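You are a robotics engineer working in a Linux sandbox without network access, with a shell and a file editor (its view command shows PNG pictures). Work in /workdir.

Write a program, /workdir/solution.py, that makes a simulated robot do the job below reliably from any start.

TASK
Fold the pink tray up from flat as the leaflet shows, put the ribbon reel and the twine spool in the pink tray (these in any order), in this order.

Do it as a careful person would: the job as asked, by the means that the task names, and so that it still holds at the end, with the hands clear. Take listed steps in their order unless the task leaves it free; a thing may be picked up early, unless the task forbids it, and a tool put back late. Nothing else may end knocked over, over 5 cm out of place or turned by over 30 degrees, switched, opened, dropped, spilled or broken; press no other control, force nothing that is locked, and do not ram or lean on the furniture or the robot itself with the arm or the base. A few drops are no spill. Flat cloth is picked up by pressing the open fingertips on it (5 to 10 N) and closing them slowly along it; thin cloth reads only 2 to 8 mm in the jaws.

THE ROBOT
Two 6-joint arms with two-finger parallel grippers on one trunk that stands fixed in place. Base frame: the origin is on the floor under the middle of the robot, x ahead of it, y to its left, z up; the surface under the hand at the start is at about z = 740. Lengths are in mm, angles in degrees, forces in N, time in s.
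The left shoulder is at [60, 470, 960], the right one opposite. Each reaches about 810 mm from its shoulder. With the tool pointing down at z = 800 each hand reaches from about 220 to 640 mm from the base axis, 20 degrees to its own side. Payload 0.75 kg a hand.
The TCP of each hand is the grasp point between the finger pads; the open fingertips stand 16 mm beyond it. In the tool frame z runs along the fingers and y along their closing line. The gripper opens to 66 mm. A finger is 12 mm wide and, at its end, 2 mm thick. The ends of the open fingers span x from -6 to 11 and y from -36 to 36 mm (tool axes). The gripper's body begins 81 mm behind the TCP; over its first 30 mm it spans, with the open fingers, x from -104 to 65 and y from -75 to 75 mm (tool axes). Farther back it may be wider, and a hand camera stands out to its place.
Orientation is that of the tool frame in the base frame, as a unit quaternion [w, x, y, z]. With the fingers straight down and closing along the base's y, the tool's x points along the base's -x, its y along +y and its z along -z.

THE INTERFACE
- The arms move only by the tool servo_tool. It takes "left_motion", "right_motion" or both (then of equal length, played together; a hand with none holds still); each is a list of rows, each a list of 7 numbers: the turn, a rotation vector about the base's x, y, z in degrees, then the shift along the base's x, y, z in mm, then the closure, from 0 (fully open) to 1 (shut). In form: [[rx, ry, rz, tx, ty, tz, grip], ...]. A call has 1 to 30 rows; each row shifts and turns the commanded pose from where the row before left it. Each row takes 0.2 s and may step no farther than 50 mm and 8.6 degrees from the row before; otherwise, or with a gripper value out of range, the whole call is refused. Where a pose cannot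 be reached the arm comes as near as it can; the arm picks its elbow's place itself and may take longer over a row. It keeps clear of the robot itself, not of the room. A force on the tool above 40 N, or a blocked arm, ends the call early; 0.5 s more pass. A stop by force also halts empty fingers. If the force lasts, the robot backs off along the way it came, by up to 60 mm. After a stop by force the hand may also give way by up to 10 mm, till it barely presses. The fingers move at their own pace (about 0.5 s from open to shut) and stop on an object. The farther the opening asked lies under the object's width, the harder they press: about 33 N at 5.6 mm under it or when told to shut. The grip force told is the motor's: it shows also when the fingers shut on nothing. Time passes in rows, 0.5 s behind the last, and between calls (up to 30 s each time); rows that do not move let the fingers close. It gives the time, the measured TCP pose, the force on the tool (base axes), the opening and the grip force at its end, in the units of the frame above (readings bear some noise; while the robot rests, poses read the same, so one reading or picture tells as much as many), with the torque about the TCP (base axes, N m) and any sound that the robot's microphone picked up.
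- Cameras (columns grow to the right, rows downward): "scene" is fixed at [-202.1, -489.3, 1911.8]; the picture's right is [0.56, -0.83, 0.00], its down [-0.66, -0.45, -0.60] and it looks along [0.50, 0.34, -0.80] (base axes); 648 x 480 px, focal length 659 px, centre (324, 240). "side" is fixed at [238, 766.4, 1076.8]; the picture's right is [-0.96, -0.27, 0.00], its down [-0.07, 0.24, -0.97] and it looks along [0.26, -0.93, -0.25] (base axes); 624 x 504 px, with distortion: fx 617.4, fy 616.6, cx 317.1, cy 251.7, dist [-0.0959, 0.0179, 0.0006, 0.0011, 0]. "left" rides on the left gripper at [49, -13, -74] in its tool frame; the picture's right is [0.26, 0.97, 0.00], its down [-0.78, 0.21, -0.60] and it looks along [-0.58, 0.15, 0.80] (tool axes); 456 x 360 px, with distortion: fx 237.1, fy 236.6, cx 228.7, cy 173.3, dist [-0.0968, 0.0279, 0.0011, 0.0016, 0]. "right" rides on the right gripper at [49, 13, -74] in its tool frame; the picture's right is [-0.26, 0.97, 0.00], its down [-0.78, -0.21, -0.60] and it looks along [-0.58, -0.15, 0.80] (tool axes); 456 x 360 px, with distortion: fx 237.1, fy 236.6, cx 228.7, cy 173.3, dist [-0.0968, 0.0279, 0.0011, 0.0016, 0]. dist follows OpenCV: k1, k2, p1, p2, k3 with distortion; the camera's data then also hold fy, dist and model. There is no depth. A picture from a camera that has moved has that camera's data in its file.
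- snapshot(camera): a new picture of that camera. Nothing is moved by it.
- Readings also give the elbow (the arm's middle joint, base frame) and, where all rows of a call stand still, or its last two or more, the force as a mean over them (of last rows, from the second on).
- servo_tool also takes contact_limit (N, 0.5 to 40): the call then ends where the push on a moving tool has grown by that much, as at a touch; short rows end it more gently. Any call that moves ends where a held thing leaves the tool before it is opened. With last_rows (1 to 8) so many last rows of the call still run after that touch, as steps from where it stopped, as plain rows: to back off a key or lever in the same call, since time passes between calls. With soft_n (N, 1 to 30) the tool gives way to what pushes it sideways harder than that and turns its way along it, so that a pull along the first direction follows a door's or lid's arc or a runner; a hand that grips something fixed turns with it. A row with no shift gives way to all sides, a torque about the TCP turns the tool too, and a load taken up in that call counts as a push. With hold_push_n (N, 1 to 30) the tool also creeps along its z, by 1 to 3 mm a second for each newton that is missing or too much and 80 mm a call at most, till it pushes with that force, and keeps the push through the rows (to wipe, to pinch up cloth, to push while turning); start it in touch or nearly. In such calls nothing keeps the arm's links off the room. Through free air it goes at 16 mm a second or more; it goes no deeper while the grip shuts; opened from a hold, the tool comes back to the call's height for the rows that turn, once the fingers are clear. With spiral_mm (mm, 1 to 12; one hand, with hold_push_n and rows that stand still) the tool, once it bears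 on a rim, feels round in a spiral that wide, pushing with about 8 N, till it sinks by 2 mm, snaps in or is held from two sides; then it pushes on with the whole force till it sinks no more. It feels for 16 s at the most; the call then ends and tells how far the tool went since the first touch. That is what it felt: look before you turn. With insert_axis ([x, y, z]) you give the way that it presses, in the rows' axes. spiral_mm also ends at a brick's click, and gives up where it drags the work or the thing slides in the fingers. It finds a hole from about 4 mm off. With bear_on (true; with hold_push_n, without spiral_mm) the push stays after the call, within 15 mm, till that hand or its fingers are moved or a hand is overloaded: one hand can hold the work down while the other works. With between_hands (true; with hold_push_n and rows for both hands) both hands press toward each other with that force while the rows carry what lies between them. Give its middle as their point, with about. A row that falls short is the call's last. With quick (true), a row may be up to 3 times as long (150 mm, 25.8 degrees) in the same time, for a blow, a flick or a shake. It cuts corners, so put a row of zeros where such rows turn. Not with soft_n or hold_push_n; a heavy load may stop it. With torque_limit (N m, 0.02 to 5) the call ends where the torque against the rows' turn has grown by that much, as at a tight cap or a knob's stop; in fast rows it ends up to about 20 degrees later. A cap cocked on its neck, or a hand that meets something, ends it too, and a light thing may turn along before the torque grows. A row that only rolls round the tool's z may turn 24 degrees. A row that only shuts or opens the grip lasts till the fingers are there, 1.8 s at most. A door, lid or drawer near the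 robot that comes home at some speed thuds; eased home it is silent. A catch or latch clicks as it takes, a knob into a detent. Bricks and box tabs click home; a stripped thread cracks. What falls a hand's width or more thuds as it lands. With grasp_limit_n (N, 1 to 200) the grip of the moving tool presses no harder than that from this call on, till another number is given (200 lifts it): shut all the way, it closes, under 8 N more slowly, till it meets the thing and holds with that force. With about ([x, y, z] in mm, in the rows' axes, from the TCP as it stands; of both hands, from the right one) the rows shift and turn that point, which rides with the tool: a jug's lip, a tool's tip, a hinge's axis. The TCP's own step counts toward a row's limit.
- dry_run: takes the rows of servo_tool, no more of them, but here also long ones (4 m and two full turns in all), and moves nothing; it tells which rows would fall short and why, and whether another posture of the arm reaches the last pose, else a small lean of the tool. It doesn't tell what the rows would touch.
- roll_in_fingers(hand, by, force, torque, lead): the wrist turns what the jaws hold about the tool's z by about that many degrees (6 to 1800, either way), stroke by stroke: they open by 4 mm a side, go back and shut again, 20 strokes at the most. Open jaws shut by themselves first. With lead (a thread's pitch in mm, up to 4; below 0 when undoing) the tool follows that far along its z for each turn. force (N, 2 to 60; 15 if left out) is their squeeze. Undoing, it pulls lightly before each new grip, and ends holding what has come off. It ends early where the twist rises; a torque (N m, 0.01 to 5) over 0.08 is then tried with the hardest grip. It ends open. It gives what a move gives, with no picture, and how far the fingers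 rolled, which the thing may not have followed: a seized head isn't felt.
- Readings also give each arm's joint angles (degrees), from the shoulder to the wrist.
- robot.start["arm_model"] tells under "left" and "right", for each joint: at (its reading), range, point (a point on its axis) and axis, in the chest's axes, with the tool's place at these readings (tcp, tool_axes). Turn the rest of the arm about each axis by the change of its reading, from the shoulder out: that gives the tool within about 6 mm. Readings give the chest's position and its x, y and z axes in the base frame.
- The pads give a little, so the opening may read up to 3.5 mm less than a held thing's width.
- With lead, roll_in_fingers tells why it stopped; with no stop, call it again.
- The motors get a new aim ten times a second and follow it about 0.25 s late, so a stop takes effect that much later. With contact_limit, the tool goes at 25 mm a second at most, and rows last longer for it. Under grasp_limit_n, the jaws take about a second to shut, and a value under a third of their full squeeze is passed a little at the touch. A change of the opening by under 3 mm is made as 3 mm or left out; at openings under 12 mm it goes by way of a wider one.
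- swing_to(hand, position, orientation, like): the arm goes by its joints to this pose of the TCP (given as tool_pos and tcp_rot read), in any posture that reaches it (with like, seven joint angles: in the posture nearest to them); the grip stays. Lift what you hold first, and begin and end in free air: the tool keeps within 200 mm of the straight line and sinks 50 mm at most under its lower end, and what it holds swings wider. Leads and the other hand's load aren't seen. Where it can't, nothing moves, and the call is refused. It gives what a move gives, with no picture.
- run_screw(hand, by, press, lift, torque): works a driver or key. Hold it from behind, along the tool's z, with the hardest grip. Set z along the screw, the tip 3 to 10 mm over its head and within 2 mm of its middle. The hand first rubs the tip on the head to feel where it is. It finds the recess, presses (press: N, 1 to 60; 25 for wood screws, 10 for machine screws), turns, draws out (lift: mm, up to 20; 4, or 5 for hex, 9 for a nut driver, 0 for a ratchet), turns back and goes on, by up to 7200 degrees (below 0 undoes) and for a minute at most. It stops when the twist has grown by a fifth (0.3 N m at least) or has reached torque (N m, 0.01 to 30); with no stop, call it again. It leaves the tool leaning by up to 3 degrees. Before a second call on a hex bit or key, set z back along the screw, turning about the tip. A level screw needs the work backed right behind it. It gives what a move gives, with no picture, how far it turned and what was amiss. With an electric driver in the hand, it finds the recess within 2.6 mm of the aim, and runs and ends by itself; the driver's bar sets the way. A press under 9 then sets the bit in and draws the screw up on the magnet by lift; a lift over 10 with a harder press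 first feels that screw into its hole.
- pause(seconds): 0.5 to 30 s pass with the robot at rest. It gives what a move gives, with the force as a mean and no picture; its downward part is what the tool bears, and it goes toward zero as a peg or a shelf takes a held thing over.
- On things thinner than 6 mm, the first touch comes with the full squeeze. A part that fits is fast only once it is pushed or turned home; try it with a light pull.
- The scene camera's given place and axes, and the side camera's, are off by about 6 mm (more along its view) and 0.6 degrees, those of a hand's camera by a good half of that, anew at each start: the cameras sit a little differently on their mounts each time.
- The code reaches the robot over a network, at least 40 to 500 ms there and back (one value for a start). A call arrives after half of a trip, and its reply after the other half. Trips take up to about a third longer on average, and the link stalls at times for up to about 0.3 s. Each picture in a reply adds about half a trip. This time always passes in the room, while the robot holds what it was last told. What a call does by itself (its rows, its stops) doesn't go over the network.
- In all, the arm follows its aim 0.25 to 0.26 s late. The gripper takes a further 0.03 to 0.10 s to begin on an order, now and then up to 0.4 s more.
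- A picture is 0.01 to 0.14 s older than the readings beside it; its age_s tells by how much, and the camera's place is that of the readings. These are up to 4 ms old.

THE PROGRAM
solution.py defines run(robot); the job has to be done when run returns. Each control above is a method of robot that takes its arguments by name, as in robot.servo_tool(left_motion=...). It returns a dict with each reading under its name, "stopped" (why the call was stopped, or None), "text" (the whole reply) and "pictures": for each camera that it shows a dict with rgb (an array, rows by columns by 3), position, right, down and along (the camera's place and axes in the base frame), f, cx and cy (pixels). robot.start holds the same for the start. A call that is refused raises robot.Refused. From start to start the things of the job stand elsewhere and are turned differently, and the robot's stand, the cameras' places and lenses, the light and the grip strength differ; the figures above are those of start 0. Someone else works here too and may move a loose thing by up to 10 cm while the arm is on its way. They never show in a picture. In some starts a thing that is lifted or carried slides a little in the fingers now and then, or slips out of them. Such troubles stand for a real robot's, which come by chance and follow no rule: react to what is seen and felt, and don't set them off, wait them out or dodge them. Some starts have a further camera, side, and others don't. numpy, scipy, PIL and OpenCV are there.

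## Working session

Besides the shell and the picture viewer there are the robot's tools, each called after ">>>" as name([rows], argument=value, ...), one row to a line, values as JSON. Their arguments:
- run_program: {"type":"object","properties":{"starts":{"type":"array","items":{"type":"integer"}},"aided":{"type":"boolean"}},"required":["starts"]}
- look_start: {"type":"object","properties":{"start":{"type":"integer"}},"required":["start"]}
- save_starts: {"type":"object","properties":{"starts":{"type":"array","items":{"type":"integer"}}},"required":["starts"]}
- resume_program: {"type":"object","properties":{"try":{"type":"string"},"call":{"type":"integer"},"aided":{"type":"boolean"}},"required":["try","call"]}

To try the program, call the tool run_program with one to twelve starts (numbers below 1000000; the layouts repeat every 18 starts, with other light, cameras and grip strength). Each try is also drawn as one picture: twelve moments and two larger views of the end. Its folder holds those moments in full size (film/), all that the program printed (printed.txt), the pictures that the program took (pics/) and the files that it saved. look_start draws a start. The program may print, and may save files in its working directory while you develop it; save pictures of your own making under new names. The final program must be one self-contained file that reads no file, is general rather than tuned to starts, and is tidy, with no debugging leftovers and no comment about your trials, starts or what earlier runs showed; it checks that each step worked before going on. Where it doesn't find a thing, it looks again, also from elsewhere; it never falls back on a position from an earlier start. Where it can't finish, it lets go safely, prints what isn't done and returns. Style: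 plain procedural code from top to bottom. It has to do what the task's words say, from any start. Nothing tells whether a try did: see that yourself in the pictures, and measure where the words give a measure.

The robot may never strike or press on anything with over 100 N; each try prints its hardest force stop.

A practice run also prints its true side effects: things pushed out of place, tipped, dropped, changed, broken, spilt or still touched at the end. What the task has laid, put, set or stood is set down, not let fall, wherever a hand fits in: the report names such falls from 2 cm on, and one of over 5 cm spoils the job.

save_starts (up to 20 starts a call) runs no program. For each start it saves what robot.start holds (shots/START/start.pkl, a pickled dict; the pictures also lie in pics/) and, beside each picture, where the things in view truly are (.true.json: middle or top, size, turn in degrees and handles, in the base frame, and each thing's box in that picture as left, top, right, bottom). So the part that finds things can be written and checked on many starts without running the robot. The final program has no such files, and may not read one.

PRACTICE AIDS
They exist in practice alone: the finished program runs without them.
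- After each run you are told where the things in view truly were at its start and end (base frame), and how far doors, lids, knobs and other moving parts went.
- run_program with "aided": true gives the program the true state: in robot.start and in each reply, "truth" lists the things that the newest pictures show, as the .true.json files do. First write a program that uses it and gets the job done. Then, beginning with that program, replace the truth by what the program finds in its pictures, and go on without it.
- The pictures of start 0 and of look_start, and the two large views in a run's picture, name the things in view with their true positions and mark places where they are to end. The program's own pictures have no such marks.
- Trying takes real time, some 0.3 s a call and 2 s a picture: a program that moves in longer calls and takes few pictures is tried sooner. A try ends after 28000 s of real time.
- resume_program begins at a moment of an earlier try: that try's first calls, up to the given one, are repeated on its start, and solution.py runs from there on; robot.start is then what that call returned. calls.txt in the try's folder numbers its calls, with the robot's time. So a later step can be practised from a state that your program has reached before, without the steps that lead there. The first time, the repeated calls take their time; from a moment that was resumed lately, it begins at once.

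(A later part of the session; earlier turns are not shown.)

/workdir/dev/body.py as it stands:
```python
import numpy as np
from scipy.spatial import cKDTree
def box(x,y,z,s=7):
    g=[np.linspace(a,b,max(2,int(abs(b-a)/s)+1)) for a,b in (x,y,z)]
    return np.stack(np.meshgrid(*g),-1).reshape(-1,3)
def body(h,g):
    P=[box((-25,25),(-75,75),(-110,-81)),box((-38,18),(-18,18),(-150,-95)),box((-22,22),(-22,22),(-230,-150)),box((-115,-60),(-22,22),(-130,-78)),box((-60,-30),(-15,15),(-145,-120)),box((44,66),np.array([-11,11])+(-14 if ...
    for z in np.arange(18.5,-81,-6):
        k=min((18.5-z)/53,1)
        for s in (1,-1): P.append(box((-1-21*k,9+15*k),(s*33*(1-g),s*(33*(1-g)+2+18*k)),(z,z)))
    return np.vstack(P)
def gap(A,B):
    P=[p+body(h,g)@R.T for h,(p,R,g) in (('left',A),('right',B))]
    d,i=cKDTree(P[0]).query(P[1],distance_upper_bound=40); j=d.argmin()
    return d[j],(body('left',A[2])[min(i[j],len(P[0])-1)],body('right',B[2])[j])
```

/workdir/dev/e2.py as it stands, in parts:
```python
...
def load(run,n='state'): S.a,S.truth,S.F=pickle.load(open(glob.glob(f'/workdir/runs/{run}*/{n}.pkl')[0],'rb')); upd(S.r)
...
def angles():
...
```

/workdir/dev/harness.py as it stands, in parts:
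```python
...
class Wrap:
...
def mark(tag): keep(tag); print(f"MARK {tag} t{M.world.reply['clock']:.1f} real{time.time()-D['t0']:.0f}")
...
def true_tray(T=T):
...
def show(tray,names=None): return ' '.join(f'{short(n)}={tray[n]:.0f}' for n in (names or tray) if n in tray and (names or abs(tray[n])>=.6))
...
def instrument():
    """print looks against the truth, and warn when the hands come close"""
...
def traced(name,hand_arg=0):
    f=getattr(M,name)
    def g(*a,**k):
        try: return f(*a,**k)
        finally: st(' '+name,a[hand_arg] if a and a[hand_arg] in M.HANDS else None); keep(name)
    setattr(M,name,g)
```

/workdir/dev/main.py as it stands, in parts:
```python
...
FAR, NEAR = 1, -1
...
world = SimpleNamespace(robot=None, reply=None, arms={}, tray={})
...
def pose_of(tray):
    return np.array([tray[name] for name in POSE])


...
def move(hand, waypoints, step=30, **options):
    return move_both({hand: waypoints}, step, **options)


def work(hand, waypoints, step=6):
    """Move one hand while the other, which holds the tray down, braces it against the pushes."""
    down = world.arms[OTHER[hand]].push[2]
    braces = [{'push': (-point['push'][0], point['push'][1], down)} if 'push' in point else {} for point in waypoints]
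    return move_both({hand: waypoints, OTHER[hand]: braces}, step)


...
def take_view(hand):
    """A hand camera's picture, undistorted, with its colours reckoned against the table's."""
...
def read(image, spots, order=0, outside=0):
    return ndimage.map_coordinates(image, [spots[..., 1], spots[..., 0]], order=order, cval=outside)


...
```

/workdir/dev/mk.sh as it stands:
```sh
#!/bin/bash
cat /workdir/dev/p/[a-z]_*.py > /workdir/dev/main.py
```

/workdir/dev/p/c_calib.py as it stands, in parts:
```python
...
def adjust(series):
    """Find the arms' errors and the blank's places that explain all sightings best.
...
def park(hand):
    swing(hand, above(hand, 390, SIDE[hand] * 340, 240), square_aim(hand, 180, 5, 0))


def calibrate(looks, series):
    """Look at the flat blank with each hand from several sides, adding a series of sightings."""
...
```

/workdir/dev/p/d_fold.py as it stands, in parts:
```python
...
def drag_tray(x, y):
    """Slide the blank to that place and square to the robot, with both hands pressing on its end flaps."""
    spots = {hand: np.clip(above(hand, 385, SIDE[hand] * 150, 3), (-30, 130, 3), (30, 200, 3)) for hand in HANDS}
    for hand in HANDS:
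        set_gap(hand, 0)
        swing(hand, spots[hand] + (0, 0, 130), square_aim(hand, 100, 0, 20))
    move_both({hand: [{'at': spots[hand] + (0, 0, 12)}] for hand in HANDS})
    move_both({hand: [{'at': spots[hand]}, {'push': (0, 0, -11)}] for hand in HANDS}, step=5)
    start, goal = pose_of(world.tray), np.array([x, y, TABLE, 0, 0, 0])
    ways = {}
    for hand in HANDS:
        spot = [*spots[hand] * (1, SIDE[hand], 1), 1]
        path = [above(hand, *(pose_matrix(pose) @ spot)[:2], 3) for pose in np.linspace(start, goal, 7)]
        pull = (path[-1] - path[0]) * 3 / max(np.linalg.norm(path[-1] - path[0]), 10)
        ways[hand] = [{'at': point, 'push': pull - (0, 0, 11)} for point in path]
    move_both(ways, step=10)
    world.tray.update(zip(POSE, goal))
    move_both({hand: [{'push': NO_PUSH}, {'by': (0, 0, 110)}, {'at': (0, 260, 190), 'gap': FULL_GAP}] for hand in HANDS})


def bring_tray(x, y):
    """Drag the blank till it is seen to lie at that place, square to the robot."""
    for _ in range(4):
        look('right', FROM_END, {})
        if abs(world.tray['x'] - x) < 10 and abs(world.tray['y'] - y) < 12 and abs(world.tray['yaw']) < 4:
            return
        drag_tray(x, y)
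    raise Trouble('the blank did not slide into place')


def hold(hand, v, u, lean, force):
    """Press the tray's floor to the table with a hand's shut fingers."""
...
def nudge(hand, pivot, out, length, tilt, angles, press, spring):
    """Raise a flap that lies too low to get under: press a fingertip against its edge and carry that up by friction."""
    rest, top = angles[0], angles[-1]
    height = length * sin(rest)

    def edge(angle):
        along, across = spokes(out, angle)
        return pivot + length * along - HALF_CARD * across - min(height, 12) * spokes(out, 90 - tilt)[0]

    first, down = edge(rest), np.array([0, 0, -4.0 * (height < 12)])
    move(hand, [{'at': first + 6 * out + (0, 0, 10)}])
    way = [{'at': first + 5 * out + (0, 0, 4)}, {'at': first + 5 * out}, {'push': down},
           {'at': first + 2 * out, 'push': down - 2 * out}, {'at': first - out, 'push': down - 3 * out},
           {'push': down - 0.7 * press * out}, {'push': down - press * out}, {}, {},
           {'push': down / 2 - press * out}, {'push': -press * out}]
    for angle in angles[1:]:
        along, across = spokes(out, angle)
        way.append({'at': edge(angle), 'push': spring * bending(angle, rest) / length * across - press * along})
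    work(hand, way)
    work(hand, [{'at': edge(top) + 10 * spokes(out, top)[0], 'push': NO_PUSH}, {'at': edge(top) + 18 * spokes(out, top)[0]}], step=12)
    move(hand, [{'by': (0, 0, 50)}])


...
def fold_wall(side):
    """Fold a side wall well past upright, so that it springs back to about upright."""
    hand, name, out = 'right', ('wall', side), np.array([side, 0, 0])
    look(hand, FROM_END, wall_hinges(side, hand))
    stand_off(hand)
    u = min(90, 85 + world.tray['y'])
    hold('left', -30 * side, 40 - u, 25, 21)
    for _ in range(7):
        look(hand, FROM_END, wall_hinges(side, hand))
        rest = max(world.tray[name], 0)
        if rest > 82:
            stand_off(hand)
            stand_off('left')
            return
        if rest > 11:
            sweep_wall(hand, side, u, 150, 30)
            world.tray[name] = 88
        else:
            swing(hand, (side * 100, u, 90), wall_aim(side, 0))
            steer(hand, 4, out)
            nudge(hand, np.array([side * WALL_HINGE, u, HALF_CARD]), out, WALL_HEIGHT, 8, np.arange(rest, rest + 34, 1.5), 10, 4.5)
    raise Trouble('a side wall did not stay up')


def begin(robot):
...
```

```bash
cd /workdir/dev; python3 - <<'E'
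s=open('p/d_fold.py').read()
s=s.replace("(-30, 130, 3), (30, 200, 3))","(0, 130, 3), (30, 200, 3))")
s=s.replace("""        pull = (path[-1] - path[0]) * 3 / max(np.linalg.norm(path[-1] - path[0]), 10)
""","""        pull = (path[-1] - path[0]) * 7 / max(np.linalg.norm(path[-1] - path[0]), 8)
""")
old=s[s.index("    first, down = edge(rest)"):s.index("    for angle in angles[1:]:")]
new='''    first, down = edge(rest), np.array([0, 0, -4.0 * (height < 12)])
    move(hand, [{'at': first + 6 * out + (0, 0, 10)}])
    work(hand, [{'at': first + 5 * out + (0, 0, 4)}, {'at': first + 5 * out}, {'push': down},
                {'at': first + 2 * out, 'push': down - 2 * out}, {'at': first - out, 'push': down - 3 * out},
                {'push': 1.5 * down - 5 * out}, {'push': 2.2 * down - 5 * out}, {}, {'push': 2.2 * down - press * out}])
    way = [{'push': 1.5 * down - press * out}, {'push': down - press * out}, {'push': down / 2 - press * out}, {'push': -press * out}]
'''
s=s.replace(old,new)
s=s.replace("u = min(90, 85 + world.tray['y'])","u = 92 if side == FAR else 40 + world.tray['y']")
s=s.replace("hold('left', -30 * side, 40 - u, 25, 21)","hold('left', -25 * side, 40 - u, 25, 21)")
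s=s.replace("abs(world.tray['x'] - x) < 10 and abs(world.tray['y'] - y) < 12 and abs(world.tray['yaw']) < 4","abs(world.tray['x'] - x) < 8 and abs(world.tray['y'] - y) < 10 and abs(world.tray['yaw']) < 3")
open('p/d_fold.py','w').write(s)
E
./mk.sh
cat > /workdir/solution.py <<'E'
import sys; sys.path.insert(0,'/workdir/dev')
from harness import *
def run(robot):
    M.begin(Wrap(robot)); w=M.world; series=[]; instrument()
    for n in ('hold','work'): traced(n)
    for h in M.HANDS: M.park(h); M.take_view(h)
    M.calibrate(M.FIRST_LOOKS,series); print(len(series[-1]),M.pose_of(w.tray),show(true_tray())); mark('cal1')
    M.drag_tray(335,-20); M.bring_tray(335,-20); M.park('right'); mark('drag')
    M.calibrate(M.CLOSE_LOOKS,series); print(len(series[-1]),M.adjust(series),M.pose_of(w.tray),show(true_tray())); mark('cal2')
    M.fold_wall(M.FAR); mark('far')
    M.bring_tray(385,-20); mark('drag2')
    M.fold_wall(M.NEAR); mark('near')
E
```

```text
(no output)
```

>>> run_program(starts=[9,1], aided=true)

```text
start 9: the program crashed; ended at 131 s after 83 calls; force stops 0; side effects: ct box is still touched; picture: runs/045_start9/film.png
truly, at the start (base frame, mm): pink tray middle [352.0, 71.0, 741.0], turned -97.0 degrees; ribbon reel middle [463.0, 372.0, 750.0], turned -128.0 degrees; pink tray inside top [356.0, 70.0, 743.0], turned -97.0 degrees; twine spool middle [458.0, -329.0, 755.0], turned 75.0 degrees; pink tray right inner wall middle [326.0, -129.0, 741.0], turned to 0.0 degrees (shut 90.0, open 0.0); pink tray right wall top middle [330.0, -97.0, 741.0], turned to 0.0 degrees (shut 90.0, open 0.0); pink tray right outer wall middle [334.0, -65.0, 741.0], turned to 0.0 degrees (shut 90.0, open 0.0); pink tray right back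 ear middle [428.0, -75.0, 741.0], turned to 0.0 degrees (shut 90.0, open 0.0); pink tray right front ear middle [241.0, -50.0, 741.0], turned to 0.0 degrees (shut 90.0, open 0.0); pink tray left outer wall middle [370.0, 207.0, 741.0], turned to 0.0 degrees (shut 90.0, open 0.0); pink tray left front ear middle [276.0, 217.0, 741.0], turned to 0.0 degrees (shut 90.0, open 0.0); pink tray front wall middle [257.0, 83.0, 741.0], turned to 0.0 degrees (shut 90.0, open 0.0); pink tray back wall middle [447.0, 59.0, 741.0], turned to 0.0 degrees (shut 90.0, open 0.0); pink tray left wall top middle [374.0, 239.0, 741.0], turned to 0.0 degrees (shut 90.0, open 0.0); pink tray left inner wall middle [378.0, 271.0, 741.0], turned to 0.0 degrees (shut 90.0, open 0.0); pink tray left back ear middle [463.0, 192.0, 741.0], turned to 0.0 degrees (shut 90.0, open 0.0)
truly, at the end (base frame, mm): pink tray middle [335.0, -12.0, 741.0], turned -91.0 degrees; ribbon reel middle [463.0, 372.0, 750.0], turned -128.0 degrees; pink tray inside top [339.0, -12.0, 743.0], turned -91.0 degrees; twine spool middle [458.0, -329.0, 755.0], turned 75.0 degrees; pink tray right back ear middle [426.0, -148.0, 742.0], turned to 0.0 degrees (shut 90.0, open 0.0); pink tray front wall middle [239.0, -10.0, 742.0], turned to 0.0 degrees (shut 90.0, open 0.0); pink tray back wall middle [431.0, -14.0, 742.0], turned to 0.0 degrees (shut 90.0, open 0.0); pink tray right outer wall middle [332.0, -149.0, 742.0], turned to 0.0 degrees (shut 90.0, open 0.0); pink tray right front ear middle [238.0, -144.0, 742.0], turned to 0.0 degrees (shut 90.0, open 0.0); pink tray right wall top middle [331.0, -182.0, 742.0], turned to -0.1 degrees (shut 90.0, open 0.0); pink tray right inner wall middle [331.0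, -213.0, 742.0], turned to 0.1 degrees (shut 90.0, open 0.0); pink tray left outer wall middle [338.0, 126.0, 741.0], turned to -0.0 degrees (shut 90.0, open 0.0); pink tray left front ear middle [244.0, 125.0, 742.0], turned to 0.0 degrees (shut 90.0, open 0.0); pink tray left back ear middle [432.0, 121.0, 742.0], turned to 0.1 degrees (shut 90.0, open 0.0); pink tray left wall top middle [339.0, 158.0, 742.0], turned to 0.2 degrees (shut 90.0, open 0.0); pink tray left inner wall middle [340.0, 190.0, 742.0], turned to -0.0 degrees (shut 90.0, open 0.0)
truly, parts that move: pink tray right inner wall turns from 90 (shut) to 0 (open) degrees: 0 at the start, 0 to 0.1 on the way, 0.1 at the end; pink tray right wall top turns from 90 (shut) to 0 (open) degrees: 0 at the start, -0.1 to 0 on the way, -0.1 at the end; pink tray right outer wall turns from 90 (shut) to 0 (open) degrees: 0 at the start, 0 to 0 on the way, 0 at the end; pink tray right back ear turns from 90 (shut) to 0 (open) degrees: 0 at the start, 0 to 0 on the way, 0 at the end; pink tray right front ear turns from 90 (shut) to 0 (open) degrees: 0 at the start, 0 to 0 on the way, 0 at the end; pink tray left outer wall turns from 90 (shut) to 0 (open) degrees: 0 at the start, 0 to 0 on the way, -0 at the end; pink tray left front ear turns from 90 (shut) to 0 (open) degrees: 0 at the start, 0 to 0 on the way, 0 at the end; pink tray front wall turns from 90 (shut) to 0 (open) degrees: 0 at the start, 0 to 0 on the way, 0 at the end
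=-12/-12 yaw=-2/-1 | 
MARK drag t46.7 real45
18 1.1802860040009078 [341.4 -12.3 740.    0.    0.   -2. ] x=335 y=-12 yaw=-1
MARK cal2 t110.1 real112
 look v30 t113 m0.98 z0.7  x=341/335 y=-13/-12 yaw=-2/-1 wf=-0/0 efR=1/-0 | 
 hold t123 x=335 y=-12 yaw=-1 |l [-23 -51 3] e[2 1 -0] F[2 -5 22] g0
 look v31 t125 m0.93 z-0.3  x=340/335 y=-12/-12 yaw=-2/-1 wf=-0/0 efR=1/0 | 
  STOP stopped in row 10 (left hand): the arm was blocked (hand on something outside); the commanded pose is now the 
 work t131 x=335 y=-12 yaw=-1 |r [127 94 2] e[3 2 2] F[-3 2 0] g66
Traceback (most recent call last):
  File "solution.py", line 10, in run
    M.fold_wall(M.FAR); mark('far')
    ~~~~~~~~~~~^^^^^^^
  File "/workdir/dev/main.py", line 736, in fold_wall
    nudge(hand, np.array([side * WALL_HINGE, u, HALF_CARD]), out, WALL_HEIGHT, 8, np.arange(rest, rest + 34, 1.5), 10, 4.5)
    ~~~~~^^^^^^^^^^^^^^^^^^^^^^^^^^^^^^^^^^^^^^^^^^^^^^^^^^^^^^^^^^^^^^^^^^^^^^^^^^^^^^^^^^^^^^^^^^^^^^^^^^^^^^^^^^^^^^^^^^
  File "/workdir/dev/main.py", line 672, in nudge
    work(hand, [{'at': first + 5 * out + (0, 0, 4)}, {'at': first + 5 * out}, {'push': down},
    ~~~~^^^^^^^^^^^^^^^^^^^^^^^^^^^^^^^^^^^^^^^^^^^^^^^^^^^^^^^^^^^^^^^^^^^^^^^^^^^^^^^^^^^^^
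  File "/workdir/dev/harness.py", line 87, in g
    try: return f(*a,**k)
                ~^^^^^^^^
  File "/workdir/dev/main.py", line 252, in work
    return move_both({hand: waypoints, OTHER[hand]: braces}, step)
  File "/workdir/dev/harness.py", line 73, in mb2
    try: return mb(ways,step,**kw)
                ~~^^^^^^^^^^^^^^^^
  File "/workdir/dev/main.py", line 239, in move_both
    raise Trouble(world.reply['stopped'] or 'a move fell short')
main.Trouble: stopped in row 10 (left hand): the arm was blocked (hand on something outside); the commanded pose is now the measured one

start 1: the program crashed; ended at 391 s after 215 calls; force stops 0; side effects: ct box is still touched; picture: runs/045_start1/film.png
truly, at the start (base frame, mm): pink tray middle [480.0, -112.0, 741.0], turned -97.0 degrees; ribbon reel middle [473.0, 233.0, 750.0], turned -115.0 degrees; pink tray inside top [484.0, -112.0, 743.0], turned -97.0 degrees; twine spool middle [505.0, -408.0, 755.0], turned 74.0 degrees; pink tray left front ear middle [403.0, 33.0, 741.0], turned to 0.0 degrees (shut 90.0, open 0.0); pink tray left wall top middle [501.0, 57.0, 741.0], turned to 0.0 degrees (shut 90.0, open 0.0); pink tray left inner wall middle [505.0, 88.0, 741.0], turned to 0.0 degrees (shut 90.0, open 0.0); pink tray left outer wall middle [497.0, 25.0, 741.0], turned to 0.0 degrees (shut 90.0, open 0.0); pink tray front wall middle [385.0, -100.0, 741.0], turned to 0.0 degrees (shut 90.0, open 0.0); pink tray right front ear middle [370.0, -234.0, 741.0], turned to 0.0 degrees (shut 90.0, open 0.0); pink tray right inner wall middle [456.0, -312.0, 741.0], turned to 0.0 degrees (shut 90.0, open 0.0); pink tray right wall top middle [459.0, -280.0, 741.0], turned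 to 0.0 degrees (shut 90.0, open 0.0); pink tray right outer wall middle [463.0, -248.0, 741.0], turned to 0.0 degrees (shut 90.0, open 0.0); pink tray right back ear middle [557.0, -257.0, 741.0], turned to 0.0 degrees (shut 90.0, open 0.0); pink tray left back ear middle [591.0, 10.0, 741.0], turned to 0.0 degrees (shut 90.0, open 0.0); pink tray back wall middle [575.0, -124.0, 741.0], turned to 0.0 degrees (shut 90.0, open 0.0)
truly, at the end (base frame, mm): pink tray middle [385.0, -19.0, 741.0], turned -91.0 degrees; ribbon reel middle [473.0, 233.0, 750.0], turned -115.0 degrees; pink tray inside top [389.0, -19.0, 743.0], turned -91.0 degrees; twine spool middle [505.0, -408.0, 755.0], turned 74.0 degrees; pink tray back wall middle [451.0, -20.0, 771.0], turned to 91.6 degrees (shut 90.0, open 0.0); pink tray front wall middle [290.0, -16.0, 742.0], turned to 1.5 degrees (shut 90.0, open 0.0); pink tray left outer wall middle [389.0, 119.0, 742.0], turned to 0.0 degrees (shut 90.0, open 0.0); pink tray left back ear middle [469.0, 110.0, 770.0], turned to -30.2 degrees (shut 90.0, open 0.0); pink tray left wall top middle [390.0, 151.0, 742.0], turned to -0.2 degrees (shut 90.0, open 0.0); pink tray right front ear middle [288.0, -151.0, 742.0], turned to 0.1 degrees (shut 90.0, open 0.0); pink tray left front ear middle [294.0, 118.0, 742.0], turned to 0.0 degrees (shut 90.0, open 0.0); pink tray right outer wall middle [382.0, -156.0, 742.0], turned to 0.1 degrees (shut 90.0, open 0.0); pink tray right back ear middle [463.0, -151.0, 770.0], turned to -30.2 degrees (shut 90.0, open 0.0); pink tray left inner wall middle [390.0, 183.0, 742.0], turned to 0.2 degrees (shut 90.0, open 0.0); pink tray right wall top middle [381.0, -188.0, 742.0], turned to 0.2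 degrees (shut 90.0, open 0.0); pink tray right inner wall middle [380.0, -220.0, 742.0], turned to -0.0 degrees (shut 90.0, open 0.0)
truly, parts that move: pink tray left front ear turns from 90 (shut) to 0 (open) degrees: 0 at the start, 0 to 0 on the way, 0 at the end; pink tray left wall top turns from 90 (shut) to 0 (open) degrees: 0 at the start, -0.2 to 0 on the way, -0.2 at the end; pink tray left inner wall turns from 90 (shut) to 0 (open) degrees: 0 at the start, 0 to 0.2 on the way, 0.2 at the end; pink tray left outer wall turns from 90 (shut) to 0 (open) degrees: 0 at the start, 0 to 0.1 on the way, 0 at the end; pink tray front wall turns from 90 (shut) to 0 (open) degrees: 0 at the start, 0 to 1.5 on the way, 1.5 at the end; pink tray right front ear turns from 90 (shut) to 0 (open) degrees: 0 at the start, 0 to 0.1 on the way, 0.1 at the end; pink tray right inner wall turns from 90 (shut) to 0 (open) degrees: 0 at the start, 0 to 0 on the way, -0 at the end; pink tray right wall top turns from 90 (shut) to 0 (open) degrees: 0 at the start, 0 to 0.2 on the way, 0.2 at the end
-5] g66
 work t316 x=386 y=-18 yaw=-2 efR=-30 efL=-30 wf=92 |r [-130 22 41] e[1 -0 -1] F[4 -10 -3] g66
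 look v44 t318 m0.92 z-0.6  x=387/386 y=-17/-18 yaw=-1/-2 wn=0/0 enR=1/0 | efR=-30 efL=-30 wf=92
 work t324 x=386 y=-18 yaw=-2 efR=-30 efL=-30 wf=92 |r [-124 23 1] e[0 1 1] F[-10 -1 10] g66
 work t330 x=386 y=-18 yaw=-2 efR=-30 efL=-30 wf=92 |r [-83 36 31] e[33 14 -1] F[0 -1 -4] g66
 work t331 x=386 y=-18 yaw=-2 efR=-30 efL=-30 wf=92 |r [-130 22 42] e[1 -0 -0] F[5 -9 -4] g66
 look v45 t333 m0.91 z-0.1  x=386/386 y=-16/-18 yaw=-1/-2 wn=1/0 enR=1/0 | efR=-30 efL=-30 wf=92
 work t339 x=386 y=-19 yaw=-2 efR=-30 efL=-30 wf=92 |r [-127 22 1] e[-3 -1 1] F[-10 -1 9] g66
 work t345 x=386 y=-19 yaw=-1 efR=-30 efL=-30 wf=92 |r [-84 37 30] e[32 14 -2] F[-1 1 -4] g66
 work t346 x=386 y=-19 yaw=-1 efR=-30 efL=-30 wf=92 |r [-129 22 41] e[2 -0 -1] F[5 -9 -3] g66
 look v46 t348 m0.90 z-0.9  x=385/386 y=-17/-19 yaw=-1/-2 wn=0/0 enR=1/0 | efR=-30 efL=-30 wf=92
 work t354 x=386 y=-19 yaw=-2 efR=-30 efL=-30 wf=92 |r [-127 23 1] e[-3 0 1] F[-13 4 12] g66
 work t359 x=386 y=-19 yaw=-1 efR=-30 efL=-30 wf=92 |r [-84 36 30] e[32 14 -3] F[-1 1 -5] g66
 work t361 x=386 y=-19 yaw=-1 efR=-30 efL=-30 wf=92 |r [-129 22 41] e[2 -0 -1] F[5 -9 -4] g66
 look v47 t363 m0.89 z-0.4  x=385/386 y=-17/-19 yaw=-1/-1 wn=0/0 enR=1/0 | efR=-30 efL=-30 wf=92
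 work t368 x=386 y=-19 yaw=-1 efR=-30 efL=-30 wf=92 |r [-126 22 0] e[-2 -1 0] F[-11 3 12] g66
 work t374 x=386 y=-19 yaw=-1 efR=-30 efL=-30 wf=92 |r [-85 35 30] e[31 13 -2] F[-1 1 -4] g66
 work t375 x=386 y=-19 yaw=-1 efR=-30 efL=-30 wf=92 |r [-129 22 42] e[2 -0 -0] F[5 -9 -3] g66
 look v48 t378 m0.85 z-0.9  x=385/386 y=-17/-19 yaw=-1/-1 wn=1/0 enR=0/0 | efR=-30 efL=-30 wf=92
 work t383 x=386 y=-19 yaw=-1 efR=-30 efL=-30 wf=92 |r [-127 23 1] e[-3 0 1] F[-12 3 13] g66
 work t389 x=385 y=-19 yaw=-1 wn=2 efR=-30 efL=-30 wf=92 |r [-83 37 30] e[32 14 -2] F[-1 1 -4] g66
 work t390 x=385 y=-19 yaw=-1 wn=2 efR=-30 efL=-30 wf=92 |r [-129 22 44] e[2 0 2] F[5 -9 -4] g66
Traceback (most recent call last):
  File "solution.py", line 12, in run
    M.fold_wall(M.NEAR); mark('near')
    ~~~~~~~~~~~^^^^^^^^
  File "/workdir/dev/main.py", line 737, in fold_wall
    raise Trouble('a side wall did not stay up')
main.Trouble: a side wall did not stay up
```

```bash
cd /workdir; sed -n 1,40p runs/045_start1/printed.txt | cut -c1-170; python3 - <<'E'
import sys; sys.path.insert(0,'/workdir/dev')
from harness import *
f=open('/workdir/runs/045_start9/replies.pkl','rb')
while True:
    try: e=pickle.load(f)
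    except EOFError: break
print(e[1]['text'])
E
grep -o '"left_motion": .*' runs/045_start9/calls.txt | head -1; tail -3 runs/045_start9/calls.txt
```

```text
8 [ 481.9 -109.6  740.     0.     0.    -6.6] x=480 y=-112 yaw=-7
MARK cal1 t22.1 real21
 look v11 t41 m0.96 z-0.4  x=353/351 y=-27/-28 yaw=-3/-3 | 
 look v12 t57 m0.94 z-1.3  x=334/333 y=-17/-18 yaw=-1/-1 | 
MARK drag t59.2 real61
18 0.8228633231707818 [332.9 -16.9 740.    0.    0.   -0.5] x=333 y=-18 yaw=-1
MARK cal2 t111.3 real116
 look v31 t114 m0.94 z-1.0  x=333/333 y=-16/-18 yaw=-0/-1 wf=1/0 efR=-0/0 | 
 hold t124 x=333 y=-18 yaw=-1 |l [-25 -53 3] e[0 -1 -0] F[5 -9 18] g0
 look v32 t125 m0.93 z-0.4  x=333/333 y=-16/-18 yaw=-0/-1 wf=0/0 efR=0/0 | 
 work t130 x=333 y=-18 yaw=-1 |r [125 94 0] e[1 2 0] F[8 4 8] g66
 work t136 x=333 y=-18 yaw=-2 |r [84 79 20] e[-32 -13 -12] F[9 -8 -4] g66
 work t137 x=333 y=-18 yaw=-2 |r [131 91 40] e[-0 -1 -1] F[-9 8 2] g66
 look v33 t140 m0.97 z0.2  x=333/333 y=-16/-18 yaw=-1/-2 wf=0/0 efR=0/0 | 
 work t146 x=333 y=-18 yaw=-2 |r [125 93 1] e[1 1 1] F[12 0 8] g66
 work t151 x=333 y=-18 yaw=-3 |r [84 79 20] e[-32 -13 -12] F[9 -9 -4] g66
 work t152 x=333 y=-18 yaw=-3 |r [130 91 44] e[-1 -1 2] F[-10 9 2] g66
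 look v34 t155 m0.97 z-0.2  x=334/333 y=-17/-18 yaw=-2/-3 wf=-0/0 efR=0/0 | 
 work t161 x=333 y=-18 yaw=-3 |r [125 94 1] e[1 2 1] F[12 -1 7] g66
 work t166 x=333 y=-18 yaw=-3 |r [86 81 21] e[-30 -11 -11] F[8 -8 -3] g66
 work t168 x=333 y=-18 yaw=-3 |r [130 92 43] e[-1 0 1] F[-9 9 0] g66
 look v35 t170 m0.94 z-0.0  x=334/333 y=-17/-18 yaw=-3/-3 wf=-0/0 efR=0/0 | 
 work t176 x=333 y=-18 yaw=-3 |r [125 93 0] e[1 1 0] F[9 4 8] g66
 work t182 x=334 y=-19 yaw=-5 wf=27 |r [118 97 27] e[2 5 -5] F[19 -7 -4] g66
 work t183 x=334 y=-19 yaw=-5 wf=7 |r [132 92 41] e[1 -0 -1] F[-10 8 1] g66
 look v36 t185 m0.95 z-0.4  x=335/334 y=-17/-19 yaw=-4/-5 wf=7/7 efR=0/0 | 
 work t191 x=334 y=-19 yaw=-5 wf=7 |r [123 92 1] e[0 0 0] F[9 2 6] g66
 work t197 x=335 y=-19 yaw=-6 wf=36 |r [111 95 27] e[0 3 -3] F[18 -7 -2] g66
 work t198 x=335 y=-19 yaw=-6 wf=14 |r [124 91 42] e[-1 -1 -1] F[-8 8 1] g66
 look v37 t200 m0.96 z-0.0  x=334/334 y=-17/-19 yaw=-5/-6 wf=13/14 efR=-0/0 | 
 work t214 x=334 y=-19 yaw=-6 efR=-20 efL=-20 wf=144 |r [32 92 30] e[5 -0 4] F[5 -0 16] g65
 work t248 x=334 y=-19 yaw=-6 efR=-30 efL=-30 wf=92 |r [83 93 44] e[0 1 -1] F[-6 7 2] g66
 look v38 t250 m0.80 z-0.0  x=335/334 y=-17/-19 yaw=-5/-6 wf=92/92 efR=-30/-30 | efL=-30
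MARK far t257.7 real284
 look v39 t259 m0.86 z-0.1  x=334/334 y=-17/-19 yaw=-6/-6 | efR=-30 efL=-30 wf=92
 look v40 t275 m0.87 z-0.4  x=391/390 y=-18/-20 yaw=-1/-2 | efR=-30 efL=-30 wf=92
MARK drag2 t275.4 real301
 look v41 t277 m0.88 z-0.9  x=389/390 y=-18/-20 yaw=-1/-2 wn=1/0 enR=1/0 | efR=-30 efL=-30 wf=92
 hold t288 x=390 y=-20 yaw=-2 efR=-30 efL=-30 wf=92 |l [26 18 3] e[1 0 0] F[6 -6 19] g0
 look v42 t289 m0.91 z-0.5  x=390/390 y=-17/-20 yaw=-1/-2 wn=1/0 enR=0/0 | efR=-30 efL=-30 wf=92
clock: 131.1
left_tool_pos: [317.1, -47.5, 758.0]
left_tcp_rot: [0.173, 0.706, -0.676, 0.123]
left_contact_force: [-1.4, 1.3, 1.5]
left_ft_torque: [-0.05, -0.05, 0.1]
left_finger_gap: 0.0
left_gripper_force: 25.8
left_joint angles: [58.3, 49.1, 0.0, 75.8, 25.3, 38.6, 133.1]
left_elbow: [200.0, 243.9, 1110.9]
right_tool_pos: [429.3, -101.5, 756.9]
right_tcp_rot: [0.043, 0.711, -0.702, -0.004]
right_contact_force: [-2.6, -2.0, 0.3]
right_ft_torque: [0.0, 0.03, 0.07]
right_finger_gap: 66.0
right_gripper_force: 0.0
right_joint angles: [44.8, 52.3, 0.0, 65.6, 0.3, 67.1, -46.1]
right_elbow: [254.0, -277.1, 1096.0]
left joints allow a turn about the tool's z of: [310.0, -40.0]
right joints allow a turn about the tool's z of: [220.0, -130.0]
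chest position: [-0.1, 0.1, 960.0]
chest axes: [[1.0, 0.0, 0.0001], [0.0, 1.0, -0.0001], [-0.0001, 0.0001, 1.0]]
stops so far: 1
stopped in row 10 (left hand): the arm was blocked (hand on something outside); the commanded pose is now the measured one
81 127.0 s swing_to
82 128.3 s servo_tool
83 131.1 s servo_tool
```

```bash
cd /workdir; for r in runs/0{0[3-9],1[0-9],2[0-8]}_*; do echo "== $r $(wc -l < $r/solution.py) $(grep -c . $r/printed.txt) $(grep -o 'tilt[=a-z ]*[0-9(, )]*' $r/solution.py | head -3 | tr '\n' ' ')"; done; cat dev/steps.py | sed -n 1,45p
```

```text
== runs/003_start12 19 36 
== runs/004_start12 20 40 
== runs/005_start9 12 33 
== runs/006_start9 20 45 tilt in (55,40,25) tilt,90) 
== runs/007_start9 26 32 
== runs/008_start9 20 20 
== runs/009_start9 19 38 tilt in (10,25,40) tilt,90) 
== runs/010_start12 28 0 
== runs/010_start3 28 0 
== runs/010_start9 28 0 
== runs/011_start9 23 23 
== runs/012_start9 22 21 
== runs/013_start9 21 17 
== runs/014_start9 42 35 
== runs/015_start9 15 32 tilt in (0, tilt, tilt, 
== runs/016_start9 10 32 tilt= 
== runs/017_start9 19 14 tilt, tilt, tilt, 
== runs/018_start9 17 2 
== runs/019_start9 10 31 
== runs/020_start9 17 11 tilt, tilt, 
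== runs/021_start9 8 34 
== runs/022_start9 9 15 
== runs/023_start9 13 15 
== runs/024_start9 8 12 
== runs/025_start9 8 18 
== runs/026_start9 10 18 
== runs/027_start9 11 14 
== runs/028_start9 8 1 
from e2 import *
SG={'left':1,'right':-1}
def drag(goal,u=130):
    fix(); c,F,yaw=frame()
    for h in H: S.a[h].tip=np.array([9,0,18.5]); swing(h,W(0,SG[h]*u,80),T(-SG[h]*70,20))
    go(**{h:[wp(g=1.),wp(W(0,SG[h]*u,12))] for h in H})
    go(**{h:[wp(W(0,SG[h]*u,3)),wp(f=V(0,0,-3))] for h in H},step=5)
    ways={h:[] for h in H}; d=unit(goal-c)*1.5
    for k in np.linspace(0,1,7)[1:]:
        for h in H:
            r=Rz(-yaw*k); ways[h].append(wp(c+(goal-c)*k+r@F@[0,SG[h]*u,3],r@S.a[h].R,f=V(0,0,-3)+d))
    go(**ways,step=10); st('dragged')
    go(**{h:[wp(f=np.zeros(3)),wp(d=V(0,0,90))] for h in H}); fix()
def wall(s,h,k,lean=.4,tilt=.15,N=8):
    y=SG[h]*30
    R=T(-SG[k]*80,45); S.a[k].tip=np.array([9,0,18.5])
    swing(k,W(-s*12,SG[k]*15,90),R); go(**{k:[wp(g=1.),wp(W(-s*12,SG[k]*15,12))]})
    go(**{k:[wp(W(-s*12,SG[k]*15,3)),wp(f=V(0,0,-18))]},step=5); st('hold',[k])
    R=frm([SG[h],0,0],[-s*tilt,-SG[h]*lean,-1]); S.a[h].tip=low(R)+[5,0,0]
    swing(h,W(s*130,y,90),R); go(**{h:[wp(g=0.),wp(W(s*130,y,10))]})
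    go(**{h:[wp(W(s*129,y,0)),wp(f=V(0,0,-4))]},step=4); st('down',[h])
    go(**{h:[wp(W(s*125,y,0),f=V(-s*N,0,-4))],k:wp(f=V(s*N*.7,0,-18))},step=1); st('in',[h])
    def arc(a,r=58.5): return W(s*(66.4+r*np.cos(np.radians(a))),y,r*np.sin(np.radians(a)))
    def rad(a,n,t=0): a=np.radians(a); return V(-s*(n*np.cos(a)+t*np.sin(a)),0,-n*np.sin(a)+t*np.cos(a))
    for a in (5,10,15,20,35,50,70):
        go(**{h:wp(arc(a),f=rad(a,N,a/40))},step=6); st(f'arc{a}',[h])
    go(**{h:[wp(arc(70,72),f=V(0,0,0)),wp(arc(35,72)),wp(arc(12,68))],k:wp(f=V(0,0,-18))}); st('free',[h])
    go(**{h:[wp(arc(b,46),f=rad(b,0,max(b-30,0)/30)) for b in range(15,91,15)]},step=10); st('push90',[h])
    for b in (120,150,165):
        go(**{h:[wp(arc(a,46),f=rad(a,0,max(a-30,0)/30)) for a in (b-15,b)]},step=10); st(f'push{b}',[h])
    snap(h,'side')
    go(**{h:[wp(arc(a,46),f=rad(a,0,max(a-90,0)/20)) for a in range(150,59,-15)]+[wp(arc(60,90))]},step=15); st('back')
    go(**{h:wp(d=V(0,SG[h]*100,30)),k:[wp(f=np.zeros(3)),wp(d=V(0,0,90))]}); fix()
def crease(s,h,lean=.2,tilt=2,N=7,P=14,y=70,top=50):
    y=SG[h]*y; fix()
    R=frm([SG[h],0,0],[-s*np.tan(np.radians(tilt)),-SG[h]*lean,-1]); S.a[h].tip=np.array([9,-34*np.sign(R[:,1]@V(s,0,0)),18.5])
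    swing(h,W(s*60,y,80),R); go(**{h:[wp(g=0.),wp(W(s*60,y,12))]})
    go(**{h:[wp(W(s*60,y,3)),wp(f=V(0,0,-P))]},step=4); st('down',[h]); snap(h)
    go(**{h:[wp(g=1.)]*4},grasp_limit_n=N); st('shut',[h]); snap(h)
    for a in (8,20,35,top):
        go(**{h:wp(R=rot(V(0,-s,0),a)@R)},turn=5); st(f'turn{a}',[h])
    snap(h,'side')
    go(**{h:[wp(g=0.)]*2+[wp(f=np.zeros(3)),wp(d=V(0,0,70))]}); st('free',[h])
def hold(k,x,y,P=20,tilt=45):
    R=T(-SG[k]*80,tilt); S.a[k].tip=np.array([9,0,18.5])
```

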